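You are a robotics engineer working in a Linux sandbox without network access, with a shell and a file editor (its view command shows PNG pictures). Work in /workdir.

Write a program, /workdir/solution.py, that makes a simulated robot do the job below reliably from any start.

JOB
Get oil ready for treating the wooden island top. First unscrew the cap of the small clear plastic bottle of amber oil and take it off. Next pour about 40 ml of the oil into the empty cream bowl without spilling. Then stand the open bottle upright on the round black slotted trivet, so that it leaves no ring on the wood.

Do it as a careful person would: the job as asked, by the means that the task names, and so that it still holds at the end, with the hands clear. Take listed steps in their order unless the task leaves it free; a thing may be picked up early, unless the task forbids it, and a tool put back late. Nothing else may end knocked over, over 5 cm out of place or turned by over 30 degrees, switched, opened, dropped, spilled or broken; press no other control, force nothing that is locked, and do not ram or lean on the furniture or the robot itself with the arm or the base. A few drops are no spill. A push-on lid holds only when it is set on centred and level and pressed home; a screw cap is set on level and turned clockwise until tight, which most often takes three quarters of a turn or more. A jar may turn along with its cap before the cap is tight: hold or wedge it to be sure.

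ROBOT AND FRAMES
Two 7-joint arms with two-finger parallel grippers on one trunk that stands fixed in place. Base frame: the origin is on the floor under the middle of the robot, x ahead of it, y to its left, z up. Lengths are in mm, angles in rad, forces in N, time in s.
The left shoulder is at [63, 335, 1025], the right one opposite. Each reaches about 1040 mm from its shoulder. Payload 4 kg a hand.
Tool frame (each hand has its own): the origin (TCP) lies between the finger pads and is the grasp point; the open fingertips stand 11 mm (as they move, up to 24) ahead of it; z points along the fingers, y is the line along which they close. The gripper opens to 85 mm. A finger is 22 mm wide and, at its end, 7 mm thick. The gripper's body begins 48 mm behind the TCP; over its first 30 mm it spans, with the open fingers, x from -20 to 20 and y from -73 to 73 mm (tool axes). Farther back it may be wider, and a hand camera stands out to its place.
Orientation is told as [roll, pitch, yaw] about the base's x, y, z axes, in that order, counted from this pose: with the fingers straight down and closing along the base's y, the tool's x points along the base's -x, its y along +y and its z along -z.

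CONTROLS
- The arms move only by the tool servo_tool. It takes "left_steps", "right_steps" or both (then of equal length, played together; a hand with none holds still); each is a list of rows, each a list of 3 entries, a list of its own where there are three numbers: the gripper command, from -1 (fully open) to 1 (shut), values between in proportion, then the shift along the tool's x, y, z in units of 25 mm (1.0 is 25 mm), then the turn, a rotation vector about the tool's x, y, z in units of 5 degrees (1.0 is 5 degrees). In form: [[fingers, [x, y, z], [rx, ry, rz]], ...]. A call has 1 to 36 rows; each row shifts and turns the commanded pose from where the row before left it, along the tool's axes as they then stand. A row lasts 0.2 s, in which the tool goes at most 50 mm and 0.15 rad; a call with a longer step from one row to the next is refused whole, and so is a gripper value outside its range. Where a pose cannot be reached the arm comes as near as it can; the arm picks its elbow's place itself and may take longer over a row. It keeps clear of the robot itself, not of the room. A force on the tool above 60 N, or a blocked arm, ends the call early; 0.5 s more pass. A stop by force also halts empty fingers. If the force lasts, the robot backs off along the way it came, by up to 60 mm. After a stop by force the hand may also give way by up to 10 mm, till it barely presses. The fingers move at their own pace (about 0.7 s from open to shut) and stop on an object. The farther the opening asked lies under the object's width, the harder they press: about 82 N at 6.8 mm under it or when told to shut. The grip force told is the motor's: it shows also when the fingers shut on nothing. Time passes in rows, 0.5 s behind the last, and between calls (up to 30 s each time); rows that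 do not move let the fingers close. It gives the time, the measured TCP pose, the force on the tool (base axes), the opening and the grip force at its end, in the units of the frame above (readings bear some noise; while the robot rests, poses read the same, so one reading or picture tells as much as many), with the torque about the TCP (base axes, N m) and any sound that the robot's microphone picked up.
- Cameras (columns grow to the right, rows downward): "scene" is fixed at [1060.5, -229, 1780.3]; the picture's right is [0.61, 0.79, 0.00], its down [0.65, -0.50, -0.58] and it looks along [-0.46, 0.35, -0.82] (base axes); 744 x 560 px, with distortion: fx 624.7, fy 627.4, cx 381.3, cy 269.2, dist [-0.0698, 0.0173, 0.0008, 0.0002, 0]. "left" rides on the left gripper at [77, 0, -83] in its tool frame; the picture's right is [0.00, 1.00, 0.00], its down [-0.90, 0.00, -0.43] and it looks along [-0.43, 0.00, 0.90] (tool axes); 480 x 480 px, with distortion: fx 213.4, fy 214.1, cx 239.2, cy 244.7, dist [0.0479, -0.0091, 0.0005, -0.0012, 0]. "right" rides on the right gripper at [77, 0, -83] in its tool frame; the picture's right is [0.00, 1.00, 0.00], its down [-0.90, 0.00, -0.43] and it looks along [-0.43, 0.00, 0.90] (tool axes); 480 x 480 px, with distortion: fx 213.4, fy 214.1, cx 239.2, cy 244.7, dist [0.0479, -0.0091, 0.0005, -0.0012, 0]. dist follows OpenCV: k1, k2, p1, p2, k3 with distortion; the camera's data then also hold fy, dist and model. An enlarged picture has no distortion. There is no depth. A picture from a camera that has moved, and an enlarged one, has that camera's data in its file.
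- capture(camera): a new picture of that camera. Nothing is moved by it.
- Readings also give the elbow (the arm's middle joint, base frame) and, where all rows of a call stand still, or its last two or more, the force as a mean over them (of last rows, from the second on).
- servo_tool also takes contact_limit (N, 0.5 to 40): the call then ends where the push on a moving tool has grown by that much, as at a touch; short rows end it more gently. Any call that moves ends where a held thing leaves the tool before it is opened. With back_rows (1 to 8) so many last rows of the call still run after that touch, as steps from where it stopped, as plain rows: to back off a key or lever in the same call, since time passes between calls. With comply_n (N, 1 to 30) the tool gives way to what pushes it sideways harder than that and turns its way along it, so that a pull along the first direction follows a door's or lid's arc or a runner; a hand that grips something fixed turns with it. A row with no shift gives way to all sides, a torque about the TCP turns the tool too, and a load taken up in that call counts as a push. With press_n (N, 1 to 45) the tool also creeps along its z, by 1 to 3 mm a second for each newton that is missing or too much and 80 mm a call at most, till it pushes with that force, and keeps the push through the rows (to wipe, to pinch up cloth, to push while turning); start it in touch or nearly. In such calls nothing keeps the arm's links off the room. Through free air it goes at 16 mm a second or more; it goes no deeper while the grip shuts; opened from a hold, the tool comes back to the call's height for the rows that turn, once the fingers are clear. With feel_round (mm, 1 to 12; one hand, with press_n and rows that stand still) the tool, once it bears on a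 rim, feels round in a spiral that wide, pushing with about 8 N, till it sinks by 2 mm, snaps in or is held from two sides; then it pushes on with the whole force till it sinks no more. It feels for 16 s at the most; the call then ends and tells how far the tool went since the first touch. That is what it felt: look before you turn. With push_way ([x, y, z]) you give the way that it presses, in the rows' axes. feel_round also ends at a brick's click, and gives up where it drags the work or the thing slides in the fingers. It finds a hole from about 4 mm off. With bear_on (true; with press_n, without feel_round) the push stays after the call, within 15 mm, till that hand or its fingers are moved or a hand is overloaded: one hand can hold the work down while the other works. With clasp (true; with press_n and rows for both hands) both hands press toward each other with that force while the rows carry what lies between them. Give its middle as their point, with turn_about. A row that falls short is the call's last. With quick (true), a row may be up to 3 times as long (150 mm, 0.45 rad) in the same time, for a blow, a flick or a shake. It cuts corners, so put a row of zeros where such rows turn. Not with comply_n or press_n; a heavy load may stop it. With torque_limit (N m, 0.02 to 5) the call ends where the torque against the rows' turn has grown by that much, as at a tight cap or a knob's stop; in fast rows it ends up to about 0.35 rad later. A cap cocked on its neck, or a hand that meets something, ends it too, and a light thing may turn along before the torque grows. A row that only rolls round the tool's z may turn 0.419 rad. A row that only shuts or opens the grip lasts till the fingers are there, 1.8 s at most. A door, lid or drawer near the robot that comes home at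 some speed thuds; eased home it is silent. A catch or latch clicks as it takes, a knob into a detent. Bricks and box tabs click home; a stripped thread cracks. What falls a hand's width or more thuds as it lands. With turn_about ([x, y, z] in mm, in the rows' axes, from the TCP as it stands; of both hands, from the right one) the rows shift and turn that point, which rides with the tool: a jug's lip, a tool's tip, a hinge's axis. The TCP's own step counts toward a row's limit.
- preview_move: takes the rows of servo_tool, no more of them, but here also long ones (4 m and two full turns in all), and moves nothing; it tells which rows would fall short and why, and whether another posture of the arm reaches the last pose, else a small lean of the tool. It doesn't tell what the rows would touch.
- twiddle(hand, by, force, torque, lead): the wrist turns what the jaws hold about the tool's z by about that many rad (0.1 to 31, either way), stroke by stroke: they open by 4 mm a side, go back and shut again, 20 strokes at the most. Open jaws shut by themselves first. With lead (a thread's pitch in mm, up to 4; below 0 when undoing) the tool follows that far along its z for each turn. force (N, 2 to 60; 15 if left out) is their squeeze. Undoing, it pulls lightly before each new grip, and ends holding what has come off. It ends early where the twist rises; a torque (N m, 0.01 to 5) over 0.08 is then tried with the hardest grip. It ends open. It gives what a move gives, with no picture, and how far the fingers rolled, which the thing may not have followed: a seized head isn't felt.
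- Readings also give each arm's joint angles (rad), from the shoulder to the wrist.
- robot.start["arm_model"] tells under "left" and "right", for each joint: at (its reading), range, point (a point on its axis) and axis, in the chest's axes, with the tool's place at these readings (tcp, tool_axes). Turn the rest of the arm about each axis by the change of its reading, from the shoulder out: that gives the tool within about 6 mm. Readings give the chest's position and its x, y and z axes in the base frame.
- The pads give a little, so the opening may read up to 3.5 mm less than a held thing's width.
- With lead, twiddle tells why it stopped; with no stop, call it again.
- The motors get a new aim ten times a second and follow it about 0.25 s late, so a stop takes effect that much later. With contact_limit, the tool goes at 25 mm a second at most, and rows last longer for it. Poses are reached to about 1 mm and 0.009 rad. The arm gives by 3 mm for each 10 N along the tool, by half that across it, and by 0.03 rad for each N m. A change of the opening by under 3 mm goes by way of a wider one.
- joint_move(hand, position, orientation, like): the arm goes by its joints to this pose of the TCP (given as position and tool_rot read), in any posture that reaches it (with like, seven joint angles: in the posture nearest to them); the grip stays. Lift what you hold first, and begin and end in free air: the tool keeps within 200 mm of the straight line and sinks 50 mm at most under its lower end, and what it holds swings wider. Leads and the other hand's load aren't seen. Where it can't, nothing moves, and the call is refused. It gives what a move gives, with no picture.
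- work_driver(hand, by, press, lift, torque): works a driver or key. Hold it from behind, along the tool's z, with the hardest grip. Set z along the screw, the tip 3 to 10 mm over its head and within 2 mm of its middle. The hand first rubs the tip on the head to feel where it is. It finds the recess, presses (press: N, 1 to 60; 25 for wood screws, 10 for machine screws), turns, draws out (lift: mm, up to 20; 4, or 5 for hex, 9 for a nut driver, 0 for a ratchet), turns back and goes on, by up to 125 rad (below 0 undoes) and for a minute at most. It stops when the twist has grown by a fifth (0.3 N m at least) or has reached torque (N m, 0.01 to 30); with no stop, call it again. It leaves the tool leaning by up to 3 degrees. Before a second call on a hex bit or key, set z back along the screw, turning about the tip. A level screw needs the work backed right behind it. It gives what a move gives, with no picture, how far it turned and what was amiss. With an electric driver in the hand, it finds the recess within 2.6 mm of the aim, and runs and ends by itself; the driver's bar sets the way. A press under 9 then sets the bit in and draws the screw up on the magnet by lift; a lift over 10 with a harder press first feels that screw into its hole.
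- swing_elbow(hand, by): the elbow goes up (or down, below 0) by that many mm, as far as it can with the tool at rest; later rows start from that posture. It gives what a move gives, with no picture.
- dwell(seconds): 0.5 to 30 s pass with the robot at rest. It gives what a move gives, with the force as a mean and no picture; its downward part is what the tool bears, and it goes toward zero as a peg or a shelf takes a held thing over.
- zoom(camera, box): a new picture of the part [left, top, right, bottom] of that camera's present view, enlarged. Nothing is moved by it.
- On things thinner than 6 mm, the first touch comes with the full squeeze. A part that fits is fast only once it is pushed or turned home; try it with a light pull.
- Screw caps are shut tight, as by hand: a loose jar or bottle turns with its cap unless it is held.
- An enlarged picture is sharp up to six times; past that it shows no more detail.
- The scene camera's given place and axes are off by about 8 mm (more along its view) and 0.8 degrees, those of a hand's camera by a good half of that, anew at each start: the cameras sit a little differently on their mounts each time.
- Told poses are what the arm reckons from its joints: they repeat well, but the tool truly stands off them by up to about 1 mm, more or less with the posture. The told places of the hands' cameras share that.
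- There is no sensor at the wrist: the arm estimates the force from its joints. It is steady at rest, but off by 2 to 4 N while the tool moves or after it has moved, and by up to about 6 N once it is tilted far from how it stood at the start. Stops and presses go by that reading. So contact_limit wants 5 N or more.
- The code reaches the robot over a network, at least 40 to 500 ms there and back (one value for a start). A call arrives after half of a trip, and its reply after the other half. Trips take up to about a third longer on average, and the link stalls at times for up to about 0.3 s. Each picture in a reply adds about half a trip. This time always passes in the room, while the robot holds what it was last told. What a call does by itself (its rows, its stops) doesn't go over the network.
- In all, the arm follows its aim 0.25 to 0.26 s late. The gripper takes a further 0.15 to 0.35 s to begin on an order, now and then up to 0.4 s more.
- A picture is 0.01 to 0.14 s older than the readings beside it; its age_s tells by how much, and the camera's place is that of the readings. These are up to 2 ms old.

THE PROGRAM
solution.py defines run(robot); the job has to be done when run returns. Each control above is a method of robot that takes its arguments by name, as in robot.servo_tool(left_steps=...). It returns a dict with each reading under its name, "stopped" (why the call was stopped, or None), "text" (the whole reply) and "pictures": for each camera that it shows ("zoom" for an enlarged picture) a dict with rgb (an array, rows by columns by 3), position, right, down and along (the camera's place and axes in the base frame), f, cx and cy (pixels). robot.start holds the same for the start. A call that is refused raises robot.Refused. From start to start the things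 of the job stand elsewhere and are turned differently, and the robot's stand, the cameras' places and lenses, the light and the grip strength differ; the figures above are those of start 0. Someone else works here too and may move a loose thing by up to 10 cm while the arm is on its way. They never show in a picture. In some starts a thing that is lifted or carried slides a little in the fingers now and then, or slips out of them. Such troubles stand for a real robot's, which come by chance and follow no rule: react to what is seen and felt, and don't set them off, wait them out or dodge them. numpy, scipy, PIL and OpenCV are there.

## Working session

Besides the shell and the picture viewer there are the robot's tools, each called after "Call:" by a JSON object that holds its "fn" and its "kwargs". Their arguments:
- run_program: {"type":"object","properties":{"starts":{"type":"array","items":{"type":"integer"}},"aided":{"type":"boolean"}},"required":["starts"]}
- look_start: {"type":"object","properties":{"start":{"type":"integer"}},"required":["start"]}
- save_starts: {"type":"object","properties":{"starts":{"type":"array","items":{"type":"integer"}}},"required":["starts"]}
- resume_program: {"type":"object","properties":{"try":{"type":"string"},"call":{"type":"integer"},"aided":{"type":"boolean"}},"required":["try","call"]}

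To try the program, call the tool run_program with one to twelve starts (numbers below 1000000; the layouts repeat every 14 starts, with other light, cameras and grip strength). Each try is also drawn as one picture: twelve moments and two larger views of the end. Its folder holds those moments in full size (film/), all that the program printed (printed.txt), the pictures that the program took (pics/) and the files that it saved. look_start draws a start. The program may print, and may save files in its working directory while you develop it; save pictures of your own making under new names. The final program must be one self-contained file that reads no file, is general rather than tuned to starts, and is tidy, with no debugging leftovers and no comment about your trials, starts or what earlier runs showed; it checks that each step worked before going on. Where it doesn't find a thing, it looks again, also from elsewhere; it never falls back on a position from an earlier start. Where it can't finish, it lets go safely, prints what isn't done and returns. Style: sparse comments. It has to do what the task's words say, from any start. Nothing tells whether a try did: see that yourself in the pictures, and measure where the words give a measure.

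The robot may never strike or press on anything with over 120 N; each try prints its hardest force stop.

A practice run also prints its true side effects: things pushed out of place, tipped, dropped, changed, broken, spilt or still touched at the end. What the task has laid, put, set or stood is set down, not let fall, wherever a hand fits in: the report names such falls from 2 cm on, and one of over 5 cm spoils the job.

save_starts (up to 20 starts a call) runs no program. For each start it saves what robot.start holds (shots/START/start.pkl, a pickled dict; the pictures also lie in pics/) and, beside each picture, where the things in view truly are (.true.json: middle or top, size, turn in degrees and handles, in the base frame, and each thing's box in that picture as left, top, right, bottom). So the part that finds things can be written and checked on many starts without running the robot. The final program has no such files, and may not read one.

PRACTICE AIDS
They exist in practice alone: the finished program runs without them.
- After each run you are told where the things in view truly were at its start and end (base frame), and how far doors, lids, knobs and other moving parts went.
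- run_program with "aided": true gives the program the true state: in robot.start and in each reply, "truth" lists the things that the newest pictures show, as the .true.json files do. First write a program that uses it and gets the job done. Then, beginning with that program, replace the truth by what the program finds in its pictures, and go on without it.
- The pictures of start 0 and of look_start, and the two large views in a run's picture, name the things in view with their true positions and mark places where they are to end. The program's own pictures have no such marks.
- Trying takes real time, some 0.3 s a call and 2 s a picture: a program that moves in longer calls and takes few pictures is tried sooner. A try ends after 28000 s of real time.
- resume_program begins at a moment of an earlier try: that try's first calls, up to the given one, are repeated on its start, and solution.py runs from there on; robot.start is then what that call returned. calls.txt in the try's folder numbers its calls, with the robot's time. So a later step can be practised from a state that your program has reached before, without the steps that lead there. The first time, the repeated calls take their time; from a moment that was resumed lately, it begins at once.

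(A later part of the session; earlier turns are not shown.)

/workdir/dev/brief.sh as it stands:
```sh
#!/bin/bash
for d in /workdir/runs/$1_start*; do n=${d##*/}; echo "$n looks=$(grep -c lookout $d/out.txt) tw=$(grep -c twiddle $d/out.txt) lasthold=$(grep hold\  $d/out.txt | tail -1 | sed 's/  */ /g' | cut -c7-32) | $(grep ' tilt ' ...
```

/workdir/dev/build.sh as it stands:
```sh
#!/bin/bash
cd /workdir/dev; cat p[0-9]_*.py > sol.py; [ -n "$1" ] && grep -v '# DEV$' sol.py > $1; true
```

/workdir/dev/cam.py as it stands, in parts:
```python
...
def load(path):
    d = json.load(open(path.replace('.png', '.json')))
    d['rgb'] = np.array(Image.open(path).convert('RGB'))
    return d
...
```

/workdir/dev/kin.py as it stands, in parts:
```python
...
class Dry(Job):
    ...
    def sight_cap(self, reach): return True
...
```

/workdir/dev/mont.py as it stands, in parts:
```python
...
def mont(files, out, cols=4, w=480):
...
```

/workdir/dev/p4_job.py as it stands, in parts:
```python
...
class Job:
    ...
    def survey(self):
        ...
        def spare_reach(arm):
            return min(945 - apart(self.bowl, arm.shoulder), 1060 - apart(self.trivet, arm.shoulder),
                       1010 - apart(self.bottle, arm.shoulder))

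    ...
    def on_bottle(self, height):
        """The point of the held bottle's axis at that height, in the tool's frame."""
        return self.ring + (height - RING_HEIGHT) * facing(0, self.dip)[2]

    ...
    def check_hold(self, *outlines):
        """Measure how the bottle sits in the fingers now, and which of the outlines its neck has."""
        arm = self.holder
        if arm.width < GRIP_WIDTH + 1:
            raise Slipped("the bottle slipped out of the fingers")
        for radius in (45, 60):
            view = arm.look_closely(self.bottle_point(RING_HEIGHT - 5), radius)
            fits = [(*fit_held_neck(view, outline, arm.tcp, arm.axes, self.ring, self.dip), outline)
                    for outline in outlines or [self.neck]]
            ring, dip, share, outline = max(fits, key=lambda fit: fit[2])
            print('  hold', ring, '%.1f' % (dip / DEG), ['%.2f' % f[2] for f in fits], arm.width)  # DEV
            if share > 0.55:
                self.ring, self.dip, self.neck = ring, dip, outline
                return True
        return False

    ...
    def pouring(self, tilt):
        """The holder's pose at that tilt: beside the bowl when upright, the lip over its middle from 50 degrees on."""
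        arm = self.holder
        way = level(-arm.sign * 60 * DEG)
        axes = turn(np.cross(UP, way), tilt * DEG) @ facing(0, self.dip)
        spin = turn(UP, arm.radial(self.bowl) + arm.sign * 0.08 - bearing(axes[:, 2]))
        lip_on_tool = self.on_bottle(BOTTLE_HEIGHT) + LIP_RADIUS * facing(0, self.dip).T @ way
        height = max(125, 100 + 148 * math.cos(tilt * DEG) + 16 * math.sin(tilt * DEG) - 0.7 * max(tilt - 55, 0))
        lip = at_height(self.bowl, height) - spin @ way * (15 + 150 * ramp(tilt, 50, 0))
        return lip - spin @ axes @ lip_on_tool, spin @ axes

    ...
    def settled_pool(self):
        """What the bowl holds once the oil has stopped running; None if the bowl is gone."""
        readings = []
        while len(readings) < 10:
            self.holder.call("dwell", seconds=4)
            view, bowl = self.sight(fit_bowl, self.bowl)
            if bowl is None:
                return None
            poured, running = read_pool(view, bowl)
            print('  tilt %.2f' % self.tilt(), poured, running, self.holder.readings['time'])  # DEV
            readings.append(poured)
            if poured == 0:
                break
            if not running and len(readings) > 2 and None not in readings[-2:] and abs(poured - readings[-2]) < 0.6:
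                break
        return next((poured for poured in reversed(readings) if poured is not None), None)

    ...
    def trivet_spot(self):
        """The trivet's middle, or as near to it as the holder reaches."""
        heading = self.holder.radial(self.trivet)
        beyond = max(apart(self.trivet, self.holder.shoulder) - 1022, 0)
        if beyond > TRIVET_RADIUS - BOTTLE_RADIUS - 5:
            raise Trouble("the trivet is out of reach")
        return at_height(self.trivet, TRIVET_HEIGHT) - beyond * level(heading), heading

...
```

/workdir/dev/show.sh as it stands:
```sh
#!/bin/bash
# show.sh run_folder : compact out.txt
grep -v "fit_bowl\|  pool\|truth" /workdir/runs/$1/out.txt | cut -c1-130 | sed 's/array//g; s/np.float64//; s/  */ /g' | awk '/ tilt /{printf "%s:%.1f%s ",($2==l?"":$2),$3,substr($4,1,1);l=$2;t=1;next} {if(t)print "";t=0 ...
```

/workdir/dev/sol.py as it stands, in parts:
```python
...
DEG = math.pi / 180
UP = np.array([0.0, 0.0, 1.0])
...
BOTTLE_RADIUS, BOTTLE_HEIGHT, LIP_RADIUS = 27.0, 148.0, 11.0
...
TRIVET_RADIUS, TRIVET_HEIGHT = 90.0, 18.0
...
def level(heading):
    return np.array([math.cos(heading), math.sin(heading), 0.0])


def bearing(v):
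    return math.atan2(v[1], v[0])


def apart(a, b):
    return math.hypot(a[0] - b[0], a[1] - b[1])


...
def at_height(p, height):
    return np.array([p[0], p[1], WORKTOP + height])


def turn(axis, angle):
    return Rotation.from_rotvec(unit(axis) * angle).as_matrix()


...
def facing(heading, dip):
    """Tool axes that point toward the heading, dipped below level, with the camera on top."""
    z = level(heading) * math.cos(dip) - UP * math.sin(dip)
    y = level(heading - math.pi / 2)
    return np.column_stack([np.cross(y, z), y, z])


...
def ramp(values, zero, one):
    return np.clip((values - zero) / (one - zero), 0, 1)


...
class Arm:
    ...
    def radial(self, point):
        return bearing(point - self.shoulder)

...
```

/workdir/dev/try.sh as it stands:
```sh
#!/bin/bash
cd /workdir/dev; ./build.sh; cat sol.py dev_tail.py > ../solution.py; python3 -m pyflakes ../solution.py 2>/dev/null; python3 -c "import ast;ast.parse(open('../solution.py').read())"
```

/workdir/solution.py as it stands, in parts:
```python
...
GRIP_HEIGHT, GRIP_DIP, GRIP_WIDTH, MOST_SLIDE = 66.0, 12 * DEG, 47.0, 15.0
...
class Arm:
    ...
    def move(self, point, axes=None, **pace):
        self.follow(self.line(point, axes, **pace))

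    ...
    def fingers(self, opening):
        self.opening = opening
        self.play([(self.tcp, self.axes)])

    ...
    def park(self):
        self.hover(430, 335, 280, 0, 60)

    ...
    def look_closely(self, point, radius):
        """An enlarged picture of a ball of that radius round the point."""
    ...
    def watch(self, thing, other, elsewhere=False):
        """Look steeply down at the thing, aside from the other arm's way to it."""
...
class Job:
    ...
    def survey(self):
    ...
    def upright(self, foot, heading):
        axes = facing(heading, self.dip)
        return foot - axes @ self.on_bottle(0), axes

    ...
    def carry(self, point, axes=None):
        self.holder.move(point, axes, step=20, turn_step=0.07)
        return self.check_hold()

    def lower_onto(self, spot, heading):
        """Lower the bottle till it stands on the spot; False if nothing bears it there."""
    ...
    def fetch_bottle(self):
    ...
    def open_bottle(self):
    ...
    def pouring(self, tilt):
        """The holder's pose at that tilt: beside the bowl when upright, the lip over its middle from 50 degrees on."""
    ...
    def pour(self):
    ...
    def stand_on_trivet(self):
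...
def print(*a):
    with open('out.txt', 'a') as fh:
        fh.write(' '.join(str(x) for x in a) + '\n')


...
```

```bash
cd /workdir/dev; python3 - <<'EOF'
s=open('p4_job.py').read()
old=s[s.index("        arm = self.holder\n        way = level(-arm.sign * 60 * DEG)"):s.index("        lip = at_height(self.bowl, height)")]
new='''        arm = self.holder
        distance = apart(self.bowl, arm.shoulder)
        near, far = ramp(distance, 680, 500), ramp(distance, 930, 1000)
        way = level(-arm.sign * (60 + 18 * far) * DEG)
        axes = turn(np.cross(UP, way), tilt * DEG) @ facing(0, self.dip)
        spin = turn(UP, arm.radial(self.bowl) + arm.sign * (0.08 - 0.5 * near) - bearing(axes[:, 2]))
        lip_on_tool = self.on_bottle(BOTTLE_HEIGHT) + LIP_RADIUS * facing(0, self.dip).T @ way
        height = max(125, 100 + 148 * math.cos(tilt * DEG) + 16 * math.sin(tilt * DEG) - 0.7 * max(tilt - 55, 0))
'''
s=s.replace(old,new).replace("lip = at_height(self.bowl, height) -","lip = at_height(self.bowl, height + 10 * far) -")
s=s.replace("min(945 - apart(self.bowl, arm.shoulder), 1060 - apart(self.trivet, arm.shoulder),","min(965 - apart(self.bowl, arm.shoulder), 1045 - apart(self.trivet, arm.shoulder),")
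s=s.replace("if beyond > TRIVET_RADIUS - BOTTLE_RADIUS - 5:","if beyond > TRIVET_RADIUS - 20:")
old=s[s.index("            if poured == 0:\n                break"):s.index("        return next((poured for poured in reversed")]
new='''            steady = len(readings) > 2 and None not in readings[-2:] and abs(poured - readings[-2]) < 0.6
            if poured == 0 or steady and (poured < 10 or not running):
                break
'''
s=s.replace(old,new)
open('p4_job.py','w').write(s)
EOF
./build.sh; python3 kin.py | cut -c1-60,100-; python3 kin.py 400 | cut -c1-130
```

```text
0 l [0.8 0.4 1.1 0.6] q2>-0.1 q4 1.3-2.4 q6 1.5 | r [0.6 0.3
1 l [0.5 0.4 0.9 0.8] q2>-0.0 q4 1.3-2.3 q6 1.5 | r [0.6 0.3
2 l [0.6 0.2 1.  0.7] q2>0.1 q4 0.9-2.3 q6 1.5 | r [0.6 0.3 
3 l [0.8 0.4 1.3 0.9] q2>-0.1 q4 1.1-2.4 q6 1.5 | r [0.6 0.3
4 l [0.6 0.5 0.9 1.1] q2>0.0 q4 0.3-2.1 q6 1.5 | r [0.6 0.3 
5 r [0.6 0.3 0.8 0.9] q2>-0.0 q4 1.3-2.2 q6 1.3 | l [0.5 0.3
6 l [0.6 0.4 1.5 0.9] q2>-0.1 q4 1.4-2.4 q6 1.5 | r [0.6 0.3
7 l [0.6 0.3 1.1 0.6] q2>-0.0 q4 1.1-2.3 q6 1.5 | r [0.6 0.4
8 l [0.9 0.4 1.2 0.8] q2>-0.1 q4 1.0-2.4 q6 1.5 | r [0.6 0.4
9 l [1.  0.5 1.7 0.9] q2>-0.1 q4 1.4-2.4 q6 1.5 | r [0.6 0.3
10 l [1.1 0.4 1.4 0.8] q2>-0.1 q4 1.4-2.4 q6 1.5 | r [0.6 0.
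11 l [1.  0.5 0.9 1.1] q2>-0.1 q4 1.1-2.4 q6 1.5 | r [0.6 0.
12 l [0.7 0.3 1.1 0.6] q2>-0.1 q4 1.1-2.3 q6 1.5 | r [0.6 0.
13 l [0.6 0.5 1.4 1. ] q2>-0.0 q4 1.4-2.4 q6 1.5 | r [0.6 0.
6 failed of 400
104 [ 478.   -2.  916.  251. 1021. -229.] stand_on_trivet: the trivet is out of reach l [1.1 0.5 1.8 1.1] q2>-0.1 q4 1.1-2.3 q6 1.
121 [ 662.   21.  844.  408.  974. -314.] stand_on_trivet: the trivet is out of reach l [0.9 0.4 1.1 0.8] q2>-0.1 q4 1.1-2.4 q6 1.
202 [ 827.  -95.  890.  396.  971. -283.] stand_on_trivet: the trivet is out of reach l [0.6 0.5 1.  0.9] q2>0.1 q4 1.2-2.2 q6 1.5
276 [ 641.   53.  910.  228.  926. -341.] stand_on_trivet: the trivet is out of reach l [0.8 0.5 1.3 1. ] q2>-0.1 q4 1.1-2.4 q6 1.
371 [ 804.  186.  981.  347.  932. -329.] stand_on_trivet: the trivet is out of reach l [0.5 0.6 0.7 1.4] q2>-0.1 q4 0.7-2.2 q6 1.
387 [ 813.  -50.  836.  371.  952. -318.] stand_on_trivet: the trivet is out of reach l [0.6 0.3 1.1 0.6] q2>0.0 q4 1.1-2.2 q6 1.5
```

```bash
cd /workdir/dev; cat > dev_extra.py <<'EOF'


_normal = _run
_LAY = [(705,40),(791,75),(865,-81),(653,59),(752,-106),(758,-54),(660,202),(792,56),(661,11),(500,-2),(682,154),(634,-63),(693,-14),(834,206)]


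def _weigh(job):
    h = job.holder
    job.helper.park()
    spot = np.array([935.0, -465, 933]); heading = h.radial(spot)
    job.carry(*job.upright(at_height(spot, 95), heading))
    job.lower_onto(spot, heading)
    p, axes = h.tcp, h.axes
    h.fingers(85)
    h.move(p - 90 * axes[:, 2], step=15)
    h.move(p - 70 * axes[:, 2] + 150 * UP - 110 * axes[:, 1], facing(heading - 0.3, 25 * DEG))
    h.look_closely(np.array([1040.0, -500, 933]), 55)
    print('WEIGHED', job.poured, job.robot.n)
    h.move(p - 90 * axes[:, 2], axes)
    h.move(p, axes, step=12)
    h.fingers(GRIP_WIDTH)
    job.carry(h.tcp + 30 * UP)
    job.carry(h.tcp + 50 * UP)
    job.carry(*job.pouring(0))


def _run(robot):
    global WANTED_ML
    b = [o for o in robot.start['truth'] if o['name'] == 'block oil bottle'][0]['centre']
    lay = min(range(14), key=lambda i: apart(b, _LAY[i]))
    job = Job(robot)
    if lay == 5:
        job.survey(); job.fetch_bottle(); job.open_bottle()
        _weigh(job)
        for WANTED_ML in (28, 42, 56):
            if job.poured:
                job.locate = lambda *a: job.bowl
                job.helper.watch(job.bowl, job.holder)
            job.pour()
            _weigh(job)
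        return
    if lay not in (0, 1, 3, 7, 12):
        return _normal(robot)
    job.survey()
    if lay in (3, 7):
        job.helper, job.holder = job.holder, job.helper
        job.helper.park()
    if lay == 0:
        job.bottle = job.bottle + [70, -70, 0]
    if lay in (1, 12):
        def close_in(heading):
            del job.close_in
            ok = job.sight_cap(18)
            real = job.sight_cap
            def once(reach):
                del job.sight_cap
                job.bottle = job.bottle + ([-50, 60, 0] if lay == 1 else [25, -30, 0])
                return True
            job.sight_cap = once
            return job.close_in(heading)
        job.close_in = close_in
    job.fetch_bottle(); job.open_bottle()
    if lay in (0, 1, 12):
        job.bowl = job.bowl + {0: [-70, 70, 0], 1: [70, -70, 0], 12: [0, 100, 0]}[lay]
        job.trivet = job.trivet + {0: [0, 100, 0], 1: [-100, 0, 0], 12: [70, -70, 0]}[lay]
    job.pour(); job.stand_on_trivet()
    print('Done', job.poured)
EOF
./try.sh; cat dev_extra.py >> ../solution.py; python3 -m pyflakes ../solution.py
```

```text
python3.13: No module named pyflakes
```

Call:
{"fn": "run_program", "kwargs": {"starts": [33,47,28,29,40,31,35,37,51,36,41,38], "aided": true}}

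```text
start 33: the program ran to its end; ended at 752 s after 291 calls; force stops 0; side effects: block oil is still touched; picture: runs/016_start33/film.png
truly, at the start (base frame, mm): block oil bottle middle [758.0, -54.0, 989.0], turned 84.0 degrees; prep bowl middle [685.0, 187.0, 949.0], turned 126.0 degrees; trivet top [940.0, -305.0, 933.0], turned -179.0 degrees
truly, at the end (base frame, mm): block oil bottle middle [698.0, 10.0, 1088.0], turned 110.0 degrees; prep bowl middle [685.0, 187.0, 949.0], turned 126.0 degrees; trivet top [940.0, -305.0, 933.0], turned -179.0 degrees; lid middle [690.0, 377.0, 923.0], turned -52.0 degrees; egg bowl middle [1069.0, 10.0, 949.0], turned 0.0 degrees; egg middle [1073.0, 34.0, 944.0], turned -160.0 degrees; egg middle [1073.0, -9.0, 943.0], turned -132.0 degrees; trivet middle [940.0, -305.0, 924.0], turned -179.0 degrees
truly, parts that move: gadget drawer slides from 0 (shut) to 470 (open) mm: 0 at the start, 0 to 0 on the way, 0 at the end; kitchen scale tare button slides from 0 (shut) to 2 (open) mm: -0 at the start, -0 to -0 on the way, -0 at the end

start 47: the program ran to its end; ended at 424 s after 198 calls; force stops 0; side effects: block oil was dropped, not set down; block oil bottle was let fall 10 cm into its place; picture: runs/016_start47/film.png
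truly, at the start (base frame, mm): block oil bottle middle [758.0, -54.0, 989.0], turned 84.0 degrees; prep bowl middle [685.0, 187.0, 949.0], turned 126.0 degrees; trivet top [940.0, -305.0, 933.0], turned -179.0 degrees
truly, at the end (base frame, mm): block oil bottle middle [774.0, -94.0, 989.0], turned 88.0 degrees; prep bowl middle [685.0, 187.0, 949.0], turned 126.0 degrees; trivet top [940.0, -305.0, 933.0], turned -179.0 degrees; trivet middle [940.0, -305.0, 924.0], turned -179.0 degrees; wooden spoon middle [739.0, -430.0, 923.0], turned 92.0 degrees; egg middle [1073.0, -9.0, 943.0], turned -132.0 degrees; egg bowl middle [1069.0, 10.0, 949.0], turned 0.0 degrees; lid middle [692.0, 376.0, 923.0], turned -56.0 degrees; egg middle [1073.0, 34.0, 944.0], turned -160.0 degrees; gadget drawer middle [806.0, 96.0, 769.0], slid to 0.0 (shut 0.0, open 470.0)
truly, parts that move: gadget drawer slides from 0 (shut) to 470 (open) mm: 0 at the start, 0 to 0 on the way, 0 at the end; kitchen scale tare button slides from 0 (shut) to 2 (open) mm: -0 at the start, -0 to -0 on the way, -0 at the end
EXC oses)
  File "solution.py", line 455, in play
    raise Slipped(f"the {self.side} hand lost what it held")
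<run_path>.Slipped: the right hand lost what it held

start 28: the program ran to its end; ended at 211 s after 107 calls; force stops 0; side effects: none; picture: runs/016_start28/film.png
truly, at the start (base frame, mm): block oil bottle middle [705.0, 40.0, 989.0], turned 25.0 degrees; prep bowl middle [792.0, 242.0, 949.0], turned 68.0 degrees; trivet top [817.0, -116.0, 933.0], turned -90.0 degrees; lid middle [705.0, 40.0, 1058.0], turned 25.0 degrees
truly, at the end (base frame, mm): block oil bottle middle [817.0, -120.0, 1007.0], turned 18.0 degrees; prep bowl middle [792.0, 242.0, 949.0], turned 68.0 degrees; trivet top [817.0, -116.0, 933.0], turned -90.0 degrees; trivet middle [817.0, -116.0, 924.0], turned -90.0 degrees; lid middle [688.0, -376.0, 923.0], turned 168.0 degrees; wooden spoon middle [780.0, -380.0, 923.0], turned 92.0 degrees; turner middle [810.0, -602.0, 1063.0], turned 90.0 degrees; wooden spatula middle [834.0, -628.0, 1051.0], turned 78.0 degrees
truly, parts that move: gadget drawer slides from 0 (shut) to 470 (open) mm: 0 at the start, 0 to 0 on the way, 0 at the end; cloth drawer slides from 0 (shut) to 470 (open) mm: 0 at the start, 0 to 0 on the way, 0 at the end; kitchen scale tare button slides from 0 (shut) to 2 (open) mm: -0 at the start, -0 to -0 on the way, -0 at the end

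start 29: the program ran to its end; ended at 226 s after 115 calls; force stops 0; side effects: none; picture: runs/016_start29/film.png
truly, at the start (base frame, mm): block oil bottle middle [791.0, 75.0, 989.0], turned 22.0 degrees; prep bowl middle [742.0, 266.0, 949.0], turned 129.0 degrees; trivet top [829.0, -95.0, 933.0], turned 172.0 degrees
truly, at the end (base frame, mm): block oil bottle middle [829.0, -91.0, 1007.0], turned 16.0 degrees; prep bowl middle [742.0, 266.0, 949.0], turned 129.0 degrees; trivet top [829.0, -95.0, 933.0], turned 172.0 degrees; trivet middle [829.0, -95.0, 924.0], turned 172.0 degrees; lid middle [683.0, -376.0, 923.0], turned 155.0 degrees; wooden spoon middle [777.0, -430.0, 923.0], turned 92.0 degrees
truly, parts that move: gadget drawer slides from 0 (shut) to 470 (open) mm: 0 at the start, 0 to 0 on the way, 0 at the end; kitchen scale tare button slides from 0 (shut) to 2 (open) mm: -0 at the start, -0 to -0 on the way, -0 at the end

start 40: the program ran to its end; ended at 254 s after 123 calls; force stops 0; side effects: none; picture: runs/016_start40/film.png
truly, at the start (base frame, mm): block oil bottle middle [693.0, -14.0, 989.0], turned 105.0 degrees; prep bowl middle [792.0, 234.0, 949.0], turned 170.0 degrees; trivet top [778.0, -250.0, 933.0], turned -14.0 degrees; lid middle [693.0, -14.0, 1058.0], turned 105.0 degrees
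truly, at the end (base frame, mm): block oil bottle middle [777.0, -249.0, 1007.0], turned 96.0 degrees; prep bowl middle [792.0, 234.0, 949.0], turned 170.0 degrees; trivet top [778.0, -250.0, 933.0], turned -14.0 degrees; lid middle [677.0, -92.0, 923.0], turned -83.0 degrees; trivet middle [778.0, -250.0, 924.0], turned -14.0 degrees; wooden spoon middle [614.0, -430.0, 923.0], turned 92.0 degrees; turner middle [644.0, -652.0, 1063.0], turned 90.0 degrees; slotted spoon middle [623.0, -669.0, 1061.0], turned 97.0 degrees; wooden spatula middle [668.0, -678.0, 1051.0], turned 78.0 degrees; egg middle [948.0, -9.0, 943.0], turned -132.0 degrees; egg bowl middle [944.0, 10.0, 949.0], turned 0.0 degrees; kitchen scale middle [834.0, -500.0, 924.0], turned 90.0 degrees; egg middle [948.0, 34.0, 944.0], turned -160.0 degrees; utensil crock middle [644.0, -710.0, 988.0], turned 0.0 degrees; kitchen scale tare button middle [920.0, -445.0, 934.0], slid to -0.0 (shut 0.0, open 2.0)
truly, parts that move: gadget drawer slides from 0 (shut) to 470 (open) mm: 0 at the start, 0 to 0 on the way, 0 at the end; kitchen scale tare button slides from 0 (shut) to 2 (open) mm: -0 at the start, -0 to -0 on the way, -0 at the end; cloth drawer slides from 0 (shut) to 470 (open) mm: 0 at the start, 0 to 0 on the way, 0 at the end

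start 31: the program ran to its end; ended at 267 s after 119 calls; force stops 0; side effects: none; picture: runs/016_start31/film.png
truly, at the start (base frame, mm): block oil bottle middle [653.0, 59.0, 989.0], turned 127.0 degrees; prep bowl middle [807.0, 292.0, 949.0], turned 112.0 degrees; trivet top [864.0, -102.0, 933.0], turned -43.0 degrees; lid middle [653.0, 59.0, 1058.0], turned 127.0 degrees
truly, at the end (base frame, mm): block oil bottle middle [868.0, -104.0, 1007.0], turned 121.0 degrees; prep bowl middle [807.0, 292.0, 949.0], turned 112.0 degrees; trivet top [864.0, -102.0, 933.0], turned -43.0 degrees; trivet middle [864.0, -102.0, 924.0], turned -43.0 degrees; wooden spoon middle [768.0, -430.0, 923.0], turned 92.0 degrees; egg middle [1102.0, 34.0, 944.0], turned -160.0 degrees; egg bowl middle [1098.0, 10.0, 949.0], turned 0.0 degrees; egg middle [1102.0, -9.0, 943.0], turned -132.0 degrees; lid middle [700.0, 436.0, 923.0], turned -17.0 degrees
truly, parts that move: gadget drawer slides from 0 (shut) to 470 (open) mm: 0 at the start, 0 to 0 on the way, 0 at the end

start 35: the program ran to its end; ended at 82 s after 35 calls; force stops 0; side effects: block oil is still touched; block oil/cap is still touched; picture: runs/016_start35/film.png
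truly, at the start (base frame, mm): block oil bottle middle [792.0, 56.0, 989.0], turned 90.0 degrees; prep bowl middle [768.0, 413.0, 949.0], turned -23.0 degrees; trivet top [771.0, -254.0, 933.0], turned -25.0 degrees
truly, at the end (base frame, mm): block oil bottle middle [854.0, 263.0, 1099.0], turned 105.0 degrees; prep bowl middle [768.0, 413.0, 949.0], turned -23.0 degrees; trivet top [771.0, -254.0, 933.0], turned -25.0 degrees; lid middle [608.0, 148.0, 1114.0], turned -63.0 degrees; measuring jug middle [1115.0, 220.0, 987.0], turned 60.0 degrees; egg middle [939.0, 34.0, 944.0], turned -160.0 degrees; egg bowl middle [935.0, 10.0, 949.0], turned 0.0 degrees; egg middle [939.0, -9.0, 943.0], turned -132.0 degrees
truly, parts that move: gadget drawer slides from 0 (shut) to 470 (open) mm: 0 at the start, 0 to 0 on the way, 0 at the end
EXC  line 473, in follow
    raise Trouble(f"the {self.side} arm fell short of {point.round()}")
<run_path>.Trouble: the left arm fell short of [ 600.  120. 1130.]

start 37: the program ran to its end; ended at 205 s after 95 calls; force stops 0; side effects: none; picture: runs/016_start37/film.png
truly, at the start (base frame, mm): block oil bottle middle [500.0, -2.0, 989.0], turned -169.0 degrees; prep bowl middle [746.0, 212.0, 949.0], turned 35.0 degrees; trivet top [661.0, -223.0, 933.0], turned -67.0 degrees; lid middle [500.0, -2.0, 1058.0], turned -169.0 degrees; wooden spoon middle [481.0, -430.0, 923.0], turned 92.0 degrees; trivet middle [661.0, -223.0, 924.0], turned -67.0 degrees
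truly, at the end (base frame, mm): block oil bottle middle [663.0, -220.0, 1007.0], turned -140.0 degrees; prep bowl middle [746.0, 212.0, 949.0], turned 35.0 degrees; trivet top [661.0, -223.0, 933.0], turned -67.0 degrees; lid middle [627.0, -24.0, 923.0], turned 53.0 degrees; trivet middle [661.0, -223.0, 924.0], turned -67.0 degrees; wooden spoon middle [481.0, -430.0, 923.0], turned 92.0 degrees; egg middle [815.0, -9.0, 943.0], turned -132.0 degrees; egg bowl middle [811.0, 10.0, 949.0], turned 0.0 degrees; turner middle [511.0, -652.0, 1063.0], turned 90.0 degrees; egg middle [815.0, 34.0, 944.0], turned -160.0 degrees; slotted spoon middle [490.0, -669.0, 1061.0], turned 97.0 degrees; wooden spatula middle [535.0, -678.0, 1051.0], turned 78.0 degrees; kitchen scale middle [701.0, -500.0, 924.0], turned 90.0 degrees; kitchen scale tare button middle [787.0, -445.0, 934.0], slid to -0.0 (shut 0.0, open 2.0); rice cup middle [940.0, -170.0, 965.0], turned 0.0 degrees; utensil crock middle [511.0, -710.0, 988.0], turned 0.0 degrees
truly, parts that move: gadget drawer slides from 0 (shut) to 470 (open) mm: 0 at the start, 0 to 0 on the way, 0 at the end; kitchen scale tare button slides from 0 (shut) to 2 (open) mm: -0 at the start, -0 to -0 on the way, -0 at the end

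start 51: the program ran to its end; ended at 212 s after 103 calls; force stops 0; side effects: none; picture: runs/016_start51/film.png
truly, at the start (base frame, mm): block oil bottle middle [500.0, -2.0, 989.0], turned -169.0 degrees; prep bowl middle [746.0, 212.0, 949.0], turned 35.0 degrees; trivet top [661.0, -223.0, 933.0], turned -67.0 degrees; lid middle [500.0, -2.0, 1058.0], turned -169.0 degrees; wooden spoon middle [481.0, -430.0, 923.0], turned 92.0 degrees; trivet middle [661.0, -223.0, 924.0], turned -67.0 degrees
truly, at the end (base frame, mm): block oil bottle middle [663.0, -228.0, 1007.0], turned -148.0 degrees; prep bowl middle [746.0, 212.0, 949.0], turned 35.0 degrees; trivet top [661.0, -223.0, 933.0], turned -67.0 degrees; lid middle [608.0, -15.0, 923.0], turned 57.0 degrees; trivet middle [661.0, -223.0, 924.0], turned -67.0 degrees; wooden spoon middle [481.0, -430.0, 923.0], turned 92.0 degrees; turner middle [511.0, -652.0, 1063.0], turned 90.0 degrees; egg middle [815.0, -9.0, 943.0], turned -132.0 degrees; egg bowl middle [811.0, 10.0, 949.0], turned 0.0 degrees; slotted spoon middle [490.0, -669.0, 1061.0], turned 97.0 degrees; wooden spatula middle [535.0, -678.0, 1051.0], turned 78.0 degrees; egg middle [815.0, 34.0, 944.0], turned -160.0 degrees; kitchen scale middle [701.0, -500.0, 924.0], turned 90.0 degrees; kitchen scale tare button middle [787.0, -445.0, 934.0], slid to -0.0 (shut 0.0, open 2.0); utensil crock middle [511.0, -710.0, 988.0], turned 0.0 degrees; rice cup middle [940.0, -170.0, 965.0], turned 0.0 degrees
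truly, parts that move: gadget drawer slides from 0 (shut) to 470 (open) mm: 0 at the start, 0 to 0 on the way, 0 at the end; kitchen scale tare button slides from 0 (shut) to 2 (open) mm: -0 at the start, -0 to -0 on the way, -0 at the end

start 36: the program ran to its end; ended at 219 s after 100 calls; force stops 0; side effects: none; picture: runs/016_start36/film.png
truly, at the start (base frame, mm): block oil bottle middle [661.0, 11.0, 989.0], turned 48.0 degrees; prep bowl middle [793.0, 387.0, 949.0], turned 113.0 degrees; trivet top [821.0, -220.0, 933.0], turned 31.0 degrees; lid middle [661.0, 11.0, 1058.0], turned 48.0 degrees
truly, at the end (base frame, mm): block oil bottle middle [821.0, -223.0, 1007.0], turned 55.0 degrees; prep bowl middle [793.0, 387.0, 949.0], turned 113.0 degrees; trivet top [821.0, -220.0, 933.0], turned 31.0 degrees; lid middle [675.0, -91.0, 923.0], turned -126.0 degrees; trivet middle [821.0, -220.0, 924.0], turned 31.0 degrees; wooden spoon middle [646.0, -380.0, 923.0], turned 92.0 degrees; turner middle [676.0, -602.0, 1063.0], turned 90.0 degrees; slotted spoon middle [655.0, -619.0, 1061.0], turned 97.0 degrees; wooden spatula middle [700.0, -628.0, 1051.0], turned 78.0 degrees; kitchen scale middle [866.0, -450.0, 924.0], turned 90.0 degrees; utensil crock middle [676.0, -660.0, 988.0], turned 0.0 degrees; egg middle [980.0, 41.0, 943.0], turned -132.0 degrees; egg bowl middle [976.0, 60.0, 949.0], turned 0.0 degrees; kitchen scale tare button middle [952.0, -395.0, 934.0], slid to -0.0 (shut 0.0, open 2.0); egg middle [980.0, 84.0, 944.0], turned -160.0 degrees
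truly, parts that move: gadget drawer slides from 0 (shut) to 470 (open) mm: 0 at the start, 0 to 0 on the way, 0 at the end; kitchen scale tare button slides from 0 (shut) to 2 (open) mm: -0 at the start, -0 to -0 on the way, -0 at the end; cloth drawer slides from 0 (shut) to 470 (open) mm: 0 at the start, 0 to 0 on the way, 0 at the end

start 41: the program ran to its end; ended at 224 s after 105 calls; force stops 0; side effects: none; picture: runs/016_start41/film.png
truly, at the start (base frame, mm): block oil bottle middle [834.0, 206.0, 989.0], turned -63.0 degrees; prep bowl middle [670.0, 338.0, 949.0], turned -39.0 degrees; trivet top [780.0, -33.0, 933.0], turned 78.0 degrees
truly, at the end (base frame, mm): block oil bottle middle [778.0, -27.0, 1007.0], turned -102.0 degrees; prep bowl middle [670.0, 338.0, 949.0], turned -39.0 degrees; trivet top [780.0, -33.0, 933.0], turned 77.0 degrees; lid middle [639.0, -48.0, 923.0], turned 58.0 degrees; trivet middle [780.0, -33.0, 924.0], turned 77.0 degrees; wooden spoon middle [680.0, -311.0, 923.0], turned 92.0 degrees; egg middle [1014.0, 110.0, 943.0], turned -132.0 degrees; egg bowl middle [1010.0, 129.0, 949.0], turned 0.0 degrees; gadget drawer middle [806.0, 146.0, 769.0], slid to 0.0 (shut 0.0, open 470.0); egg middle [1014.0, 153.0, 944.0], turned -160.0 degrees; kitchen scale middle [900.0, -381.0, 924.0], turned 90.0 degrees
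truly, parts that move: gadget drawer slides from 0 (shut) to 470 (open) mm: 0 at the start, 0 to 0 on the way, 0 at the end; kitchen scale tare button slides from 0 (shut) to 2 (open) mm: -0 at the start, -0 to -0 on the way, -0 at the end

start 38: the program ran to its end; ended at 241 s after 104 calls; force stops 0; side effects: none; picture: runs/016_start38/film.png
truly, at the start (base frame, mm): block oil bottle middle [682.0, 154.0, 989.0], turned -47.0 degrees; prep bowl middle [692.0, 314.0, 949.0], turned -48.0 degrees; trivet top [740.0, -76.0, 933.0], turned 80.0 degrees; lid middle [682.0, 154.0, 1058.0], turned -47.0 degrees
truly, at the end (base frame, mm): block oil bottle middle [740.0, -73.0, 1007.0], turned -76.0 degrees; prep bowl middle [692.0, 314.0, 949.0], turned -48.0 degrees; trivet top [740.0, -76.0, 933.0], turned 80.0 degrees; trivet middle [740.0, -76.0, 924.0], turned 80.0 degrees; lid middle [627.0, -376.0, 923.0], turned 69.0 degrees; wooden spoon middle [680.0, -367.0, 923.0], turned 92.0 degrees; turner middle [710.0, -589.0, 1063.0], turned 90.0 degrees; slotted spoon middle [689.0, -606.0, 1061.0], turned 97.0 degrees; wooden spatula middle [734.0, -615.0, 1051.0], turned 78.0 degrees
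truly, parts that move: gadget drawer slides from 0 (shut) to 470 (open) mm: 0 at the start, 0 to 0 on the way, 0 at the end; kitchen scale tare button slides from 0 (shut) to 2 (open) mm: -0 at the start, -0 to -0 on the way, -0 at the end
```

```bash
cd /workdir/dev; ./brief.sh 016; for n in 33 47; do ./show.sh 016_start$n | grep -v "^ hold\|^ cap \|^ down" | cut -c1-260; done; echo; grep -v 'zoom\|capture' ../runs/016_start35/log.txt | tail -4 | cut -c1-330; ls ../runs/016_start33/pics | wc -l; ls ../runs/016_start33/pics | head -5
```

```text
016_start28 looks=2 tw=1 lasthold=[ 61.3 -0.3 -13.6] 12.9 [' | 82.77:6.3(3) 84.90:29.4(4) 85.90:38.1(4)  | 
016_start29 looks=3 tw=1 lasthold=[ 64.9 1.1 -12.9] 11.5 ['0 | 82.55:9.2(4) 84.93:28.7(4) 86.03:38.5(3)  | 
016_start31 looks=2 tw=1 lasthold=[ 53.4 -0.9 -19. ] 14.5 [' | 82.71:11.1(4) 84.86:31.5(4) 85.93:39.3(4)  | 
016_start33 looks=1 tw=1 lasthold=[ 48.6 0.8 -10.6] 4.7 ['0. | 82.32:9.7(4) 84.06:30.0(5) 77.28:30.1(3) 78.26:30.1(3) 79.52:30.0(3) 80.82:30.1(3) 82.16:30.1(3) 83.30:30.0(3) 84.14:30.1(3) 85.57:38.9(4) 86.05:39.8(3) 77.78:40.0(3) 79.49:40.0(3) 81.00:40.1(3) 82.52:39.9(3) 84.39:39.9(3) 85.88:46.5(3) 86.66:58.4(5)  | WEIGHED 0.0 49;WEIGHED 29.98914904970809 106;WEIGHED 39.79756083356107 200;WEIGHED 58.39118105913658 282;
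016_start35 looks=1 tw=1 lasthold=[ 64.4 0.5 -12.8] 12.5 ['0 |  | , 215, 0, 60);<run_path>.Trouble: the left arm fell short of [ 600.  120. 1130.];;
016_start36 looks=1 tw=1 lasthold=[ 62.6 -1.5 -12. ] 11.3 [' | 82.62:6.6(3) 84.81:29.3(4) 85.74:37.5(4)  | 
016_start37 looks=1 tw=1 lasthold=[ 62.4 -0.2 -13.5] 13.7 [' | 82.38:9.9(4) 85.05:39.7(5)  | 
016_start38 looks=1 tw=1 lasthold=[ 43.7 1.6 -25.6] 24.3 ['0 | 82.95:15.4(4) 84.74:30.6(4) 85.70:39.7(5)  | 
016_start40 looks=2 tw=1 lasthold=[ 63.4 0.9 -12.9] 11.3 ['0 | 82.81:15.9(4) 84.79:34.3(4) 85.23:36.5(3) 85.87:45.4(5)  | 
016_start41 looks=1 tw=1 lasthold=[ 54.5 0.7 -23.4] 24.8 ['0 | 84.93:24.9(4) 86.23:36.7(3) 86.34:36.6(1) 86.90:43.1(4)  | 
016_start47 looks=1 tw=1 lasthold=[ 22.3 1.2 -14.7] 21.7 ['0 | 84.99:18.0(5) 85.89:28.1(5) 77.28:28.3(3) 79.01:28.2(3) 80.42:28.2(3) 81.52:28.4(3) 82.92:28.2(3) 84.46:28.1(3) 85.69:28.4(3) 87.16:37.7(4) 87.45:39.4(3)  | WEIGHED 0.0 49;WEIGHED 28.099412980040444 111;b);<run_path>.Slipped: the right hand lost what it held;;
016_start51 looks=1 tw=1 lasthold=[ 55.7 -0.9 -19.7] 13.0 [' | 82.42:7.1(3) 84.68:28.7(4) 86.05:41.9(5)  | 
holder right [760. -64. 915.] [688. 180. 915.] [ 948. -312. 915.] [([-4.9, -2.6, 1.6]), ([-4. , 3.7, 8.4])]
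 lookout [760. -52. 915.] 21 22 [688. 184. 915.]
 twiddle it has come off its thread and is still held 29.2 3
WEIGHED 0.0 49
 found cream bowl [680. 188. 915.]
77.87:0.0F 80.15:0.0F 82.32:6.1F :7.1F :9.7F :9.7F 84.06:11.9T :17.4T :19.6T :30.0F :30.0F 
 POURED 29.98914904970809 ((30.10037698938197), np.False_)
WEIGHED 29.98914904970809 106
77.28:30.2F :30.2F :30.1F 78.26:30.0F :30.0F :30.1F 79.52:30.1F :30.1F :30.0F 80.82:30.1F :30.1F :30.1F 82.16:30.1F :30.1F :30.1F 83.30:30.1F :29.8F :30.0F 84.14:30.1F :30.2F :30.1F 85.57:42.4T :45.6T :38.9F :38.9F 86.05:39.8F :39.8F :39.8F 
 POURED 39.79756083356107 ((39.997267420753325), np.False_)
WEIGHED 39.79756083356107 200
77.78:39.8F :40.0F :40.0F 79.49:39.9F :40.0F :40.0F 81.00:40.0F :40.1F :40.1F 82.52:39.9F :39.9F :39.9F 84.39:40.0F :40.0F :39.9F 85.88:53.6T :46.2F :46.5F 86.66:59.9T :63.1T :64.9T :58.4F :58.4F 
 POURED 58.39118105913658 ((58.51091211921747), np.False_)
WEIGHED 58.39118105913658 282
holder right [752. -44. 915.] [680. 196. 915.] [ 936. -292. 915.] [([ 2.5, 0.8, -1.7]), ([ 0.6, -0.8, -4. ])]
 lookout [760. -56. 915.] 23 21 [692. 184. 915.]
 twiddle it has come off its thread and is still held 29.6 3
WEIGHED 0.0 49
 found cream bowl [680. 188. 915.]
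78.18:0.0F 80.87:0.0F 82.94:0.0F 84.99:7.7T :9.7T :10.3T :18.0F :18.0F 85.89:15.0T :17.4T :18.7T :28.2F :28.1F 
 POURED 28.099412980040444 ((28.18468281782756), np.False_)
WEIGHED 28.099412980040444 111
77.28:28.3F :28.3F :28.3F 79.01:28.2F :28.2F :28.2F 80.42:28.2F :28.2F :28.2F 81.52:28.4F :28.3F :28.4F 82.92:28.2F :28.2F :28.2F 84.46:28.2F :28.2F :28.1F 85.69:28.5F :28.3F :28.4F 87.16:42.6T :38.4F :37.6F :37.7F 87.45:39.6F :39.2F :39.4F 
 POURED 39.37686440774764 ((39.68166982836489), np.False_)
b)
 ~~~~~~^^^^^
 File "solution.py", line 1087, in _weigh
 job.carry(*job.upright(at_height(spot, 95), heading))
 ~~~~~~~~~^^^^^^^^^^^^^^^^^^^^^^^^^^^^^^^^^^^^^^^^^^^^
 File "solution.py", line 635, in carry
 self.holder.move(point, axes, step=20, turn_step=0.07)
 ~~~~~~~~~~~~~~~~^^^^^^^^^^^^^^^^^^^^^^^^^^^^^^^^^^^^^^
 File "solution.py", line 476, in move
 self.follow(self.line(point, axes, **pace))
 ~~~~~~~~~~~^^^^^^^^^^^^^^^^^^^^^^^^^^^^^^^^
 File "solution.py", line 468, in follow
 stopped = self.play(poses)
 File "solution.py", line 455, in play
 raise Slipped(f"the {self.side} hand lost what it held")
<run_path>.Slipped: the right hand lost what it held


30 servo_tool t=75.1 left [600.5, 250.8, 1130.9] q=[0.195, 0.192, 0.0, 1.506, 0.115, 0.925, -0.236] F=[-1.0, 1.2, -0.3] w=29.1 None | []
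31 servo_tool t=79.2 right [854.5, 262.3, 1091.0] q=[0.719, 1.141, 0.483, 0.599, 1.548, -0.305, -1.937] F=[1.4, -3.6, -4.7] w=53.2 None | []
33 servo_tool t=80.4 left [600.3, 249.5, 1129.5] q=[0.206, 0.199, 0.002, 1.499, 0.131, 0.937, -0.257] F=[-1.2, 1.7, -1.2] w=29.1 None | []
35 servo_tool t=82.3 left [599.6, 148.6, 1129.8] q=[0.419, 0.276, -0.028, 1.396, 0.271, 1.009, -0.538] F=[-0.3, 1.0, -1.5] w=29.1 None | ['left hand out of reach, approached as far as the arm can: row 5 (row 5: the arm would meet the other arm; short by 26.0 mm and 0.0 rad)']
222
000_left.json
000_left.png
000_right.json
000_right.png
000_scene.json
```

```bash
cd /workdir/runs; for d in 014_* 015_* 016_*; do echo -n "${d} "; grep -v "fit_bowl\|  pool\|truth\| tilt \|  cap \[\|holder\|fit_triv\|lookout" $d/out.txt | sed 's/\[ */[/' | awk '/ hold /{x=substr($2,2); d=$5; if(l==""|| (l-x>2.5)|| (x-l>4)) printf "%.0f/%.0f ",x,d; else printf ". "; l=x; next} /twiddle/{printf "TW ";next} /cap spot/{printf "CS ";next} /found cream/{printf "FB ";next} /found triv/{printf "FT ";next} /POURED/{printf "P ";next} /down/{printf "D ";next} /WEIGHED/{printf "W ";next} /slipped|lost/{printf "SLIP "} END{print ""}'; done | cut -c1-200
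```

```text
014_start11 63/12 60/0 . TW . 57/13 CS FB . . P 54/13 FT . D 
014_start13 33/12 62/12 . . TW . . CS FB . . P 44/17 . FT . D 
014_start5 66/12 . . TW . . CS FB . . P . FT . D 
015_start14 62/12 . . TW . . CS . 
015_start15 62/12 . . TW . . CS FB . . P . FT . D 
015_start16 63/0 . . TW . . CS FB . . P . FT . D 
015_start17 62/0 . . TW . . CS FB . . P . FT . D 
015_start18 63/12 . . TW . . CS FB . . P . FT . D 
015_start19 63/8 . . TW . . CS . D W . . FB . . P . D W SLIP SLIP 
015_start20 62/13 . . TW . . CS FB . . P . FT . D 
015_start21 62/7 . . TW . . CS FB . . P . FT 57/11 D 
015_start22 64/12 . . TW . . CS FB . . P . FT . D 
015_start23 63/12 . . TW . . CS FB . . P . FT . FT . D 
015_start24 33/7 63/12 . 43/14 . D 63/12 . . TW . . CS FB . . P 53/18 FT . D 
015_start26 60/8 . . TW . . CS FB . . P . FT . D 
016_start28 62/13 . . TW . . CS FB FB . . P . FT FT . D 
016_start29 65/12 . . TW . . CS FB FB . . P . FT FT . D 
016_start31 36/12 63/12 . . TW . . CS FB . 58/13 P 54/14 FT . D 
016_start33 65/13 . . TW . . CS . D W . . . FB . . P . D W . . . . . P . D W . . 60/12 . 53/16 P 49/10 D W . . . 
016_start35 65/13 . . TW . . 
016_start36 64/12 . . TW . . CS FB . . P . FT . D 
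016_start37 63/13 . . TW . . CS FB . . P . FT . D 
016_start38 63/12 . . TW . . CS FB . 56/18 P 46/24 FT . D 
016_start40 63/12 . . TW . . CS FB FB . . P . FT FT . D 
016_start41 63/0 . . TW . . CS FB . 57/22 P . FT . D 
016_start47 65/12 . . TW . . CS . D W 34/13 . . FB . . P . D W . . 24/20 . . P SLIP SLIP 
016_start51 62/12 . . TW . . CS FB . . P 56/13 FT . D 
```

```bash
cd /workdir/dev; grep -n "zoom" ../runs/016_start33/log.txt | grep "^49:\|^106:\|^200:\|^282:" | cut -c1-80; ls ../runs/016_start33/pics | sed -n '20,30p'; cat mont.py
```

```text
49:49 zoom {'camera': 'right', 'box': [234, 214, 314, 294]} [('block oil bottle'
106:106 zoom {'camera': 'right', 'box': [233, 214, 313, 294]} [('block oil bottl
200:200 zoom {'camera': 'right', 'box': [233, 215, 313, 295]} [('block oil bottl
282:282 zoom {'camera': 'right', 'box': [232, 220, 312, 300]} [('block oil bottl
023_zoom.png
025_zoom.json
025_zoom.png
028_zoom.json
028_zoom.png
035_zoom.json
035_zoom.png
040_zoom.json
040_zoom.png
043_left.json
043_left.png
import sys, glob
from PIL import Image, ImageDraw
def mont(files, out, cols=4, w=480):
    ims=[Image.open(f).convert('RGB') for f in files]
    ims=[i.resize((w,int(i.height*w/i.width)),Image.LANCZOS) for i in ims]
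    h=max(i.height for i in ims)
    rows=(len(ims)+cols-1)//cols
    W=Image.new('RGB',(w*min(cols,len(ims)),h*rows))
    for k,(i,f) in enumerate(zip(ims,files)):
        ImageDraw.Draw(i).text((3,3),f.split('/')[-1],fill=(255,0,255))
        W.paste(i,((k%cols)*w,(k//cols)*h))
    W.save(out)
if __name__=='__main__':
    mont(sys.argv[4:],sys.argv[1],int(sys.argv[2]),int(sys.argv[3]))
```

```bash
cd /workdir/dev; P=../runs/016_start33/pics; Q=../runs/016_start47/pics; python3 mont.py /tmp/m.png 3 300 $P/049_zoom.png $P/106_zoom.png $P/200_zoom.png $P/282_zoom.png $Q/049_zoom.png $Q/111_zoom.png
```

```text
Traceback (most recent call last):
  File "/workdir/dev/mont.py", line 14, in <module>
    mont(sys.argv[4:],sys.argv[1],int(sys.argv[2]),int(sys.argv[3]))
    ~~~~^^^^^^^^^^^^^^^^^^^^^^^^^^^^^^^^^^^^^^^^^^^^^^^^^^^^^^^^^^^^
  File "/workdir/dev/mont.py", line 4, in mont
    ims=[Image.open(f).convert('RGB') for f in files]
         ~~~~~~~~~~^^^
FileNotFoundError: [Errno 2] No such file or directory: '../runs/016_start33/pics/049_zoom.png'
```

View /tmp/m.png

```text
The path /tmp/m.png does not exist. Please provide a valid path.
```

```bash
cd /workdir/dev; P=../runs/016_start33/pics; Q=../runs/016_start47/pics; ls $P | grep png | tr '\n' ' ' | cut -c1-700; echo; head -12 ../runs/016_start33/calls.txt | cut -c1-100; grep -n -A1 "233, 214, 313\|234, 214, 314\|233, 215, 313\|232, 220, 312" ../runs/016_start33/calls.txt | cut -c1-150
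```

```text
000_left.png 000_right.png 000_scene.png 009_right.png 010_zoom.png 013_zoom.png 015_zoom.png 018_zoom.png 020_zoom.png 023_zoom.png 025_zoom.png 028_zoom.png 035_zoom.png 040_zoom.png 043_left.png 057_zoom.png 064_zoom.png 070_zoom.png 073_zoom.png 076_zoom.png 078_zoom.png 079_zoom.png 081_zoom.png 084_zoom.png 085_zoom.png 090_zoom.png 093_zoom.png 097_zoom.png 100_zoom.png 102_zoom.png 105_zoom.png 108_zoom.png 111_zoom.png 113_zoom.png 116_zoom.png 118_zoom.png 123_zoom.png 126_zoom.png 133_zoom.png 139_zoom.png 141_zoom.png 143_zoom.png 147_zoom.png 149_zoom.png 150_zoom.png 155_zoom.png 157_zoom.png 159_zoom.png 163_zoom.png 165_zoom.png 167_zoom.png 171_zoom.png 173_zoom.png 175_zoom

1 3.5 s servo_tool
2 7.3 s servo_tool
3 10.3 s servo_tool
4 11.6 s servo_tool
5 17.0 s servo_tool
6 18.2 s servo_tool
7 18.7 s capture
8 19.6 s zoom
9 22.4 s servo_tool
10 22.9 s zoom
11 25.0 s servo_tool
12 25.5 s zoom
```

```bash
cd /workdir/dev; python3 - <<'EOF'
import json,glob
from mont import mont
fs=[]
for n in (33,47):
    for f in sorted(glob.glob(f'../runs/016_start{n}/pics/*zoom.json')):
        j=json.load(open(f)); p=j.get('position') or j.get('camera',{}).get('position')
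        if p[2]>1200 and p[1]<-250 and p[0]>700: fs.append(f[:-4]+'png'); print(f,p)
mont(fs,'/tmp/m.png',3,300)
EOF
```

```text
../runs/016_start33/pics/064_zoom.json [847.9, -325.3, 1268.4]
../runs/016_start33/pics/133_zoom.json [844.9, -327.6, 1269.3]
../runs/016_start33/pics/239_zoom.json [847.7, -325.8, 1270.1]
../runs/016_start33/pics/327_zoom.json [848.6, -329.3, 1281.8]
../runs/016_start47/pics/061_zoom.json [847.0, -327.3, 1271.7]
../runs/016_start47/pics/129_zoom.json [878.0, -454.3, 1201.3]
../runs/016_start47/pics/136_zoom.json [849.8, -326.4, 1306.4]
../runs/016_start47/pics/144_zoom.json [878.2, -455.1, 1208.1]
```

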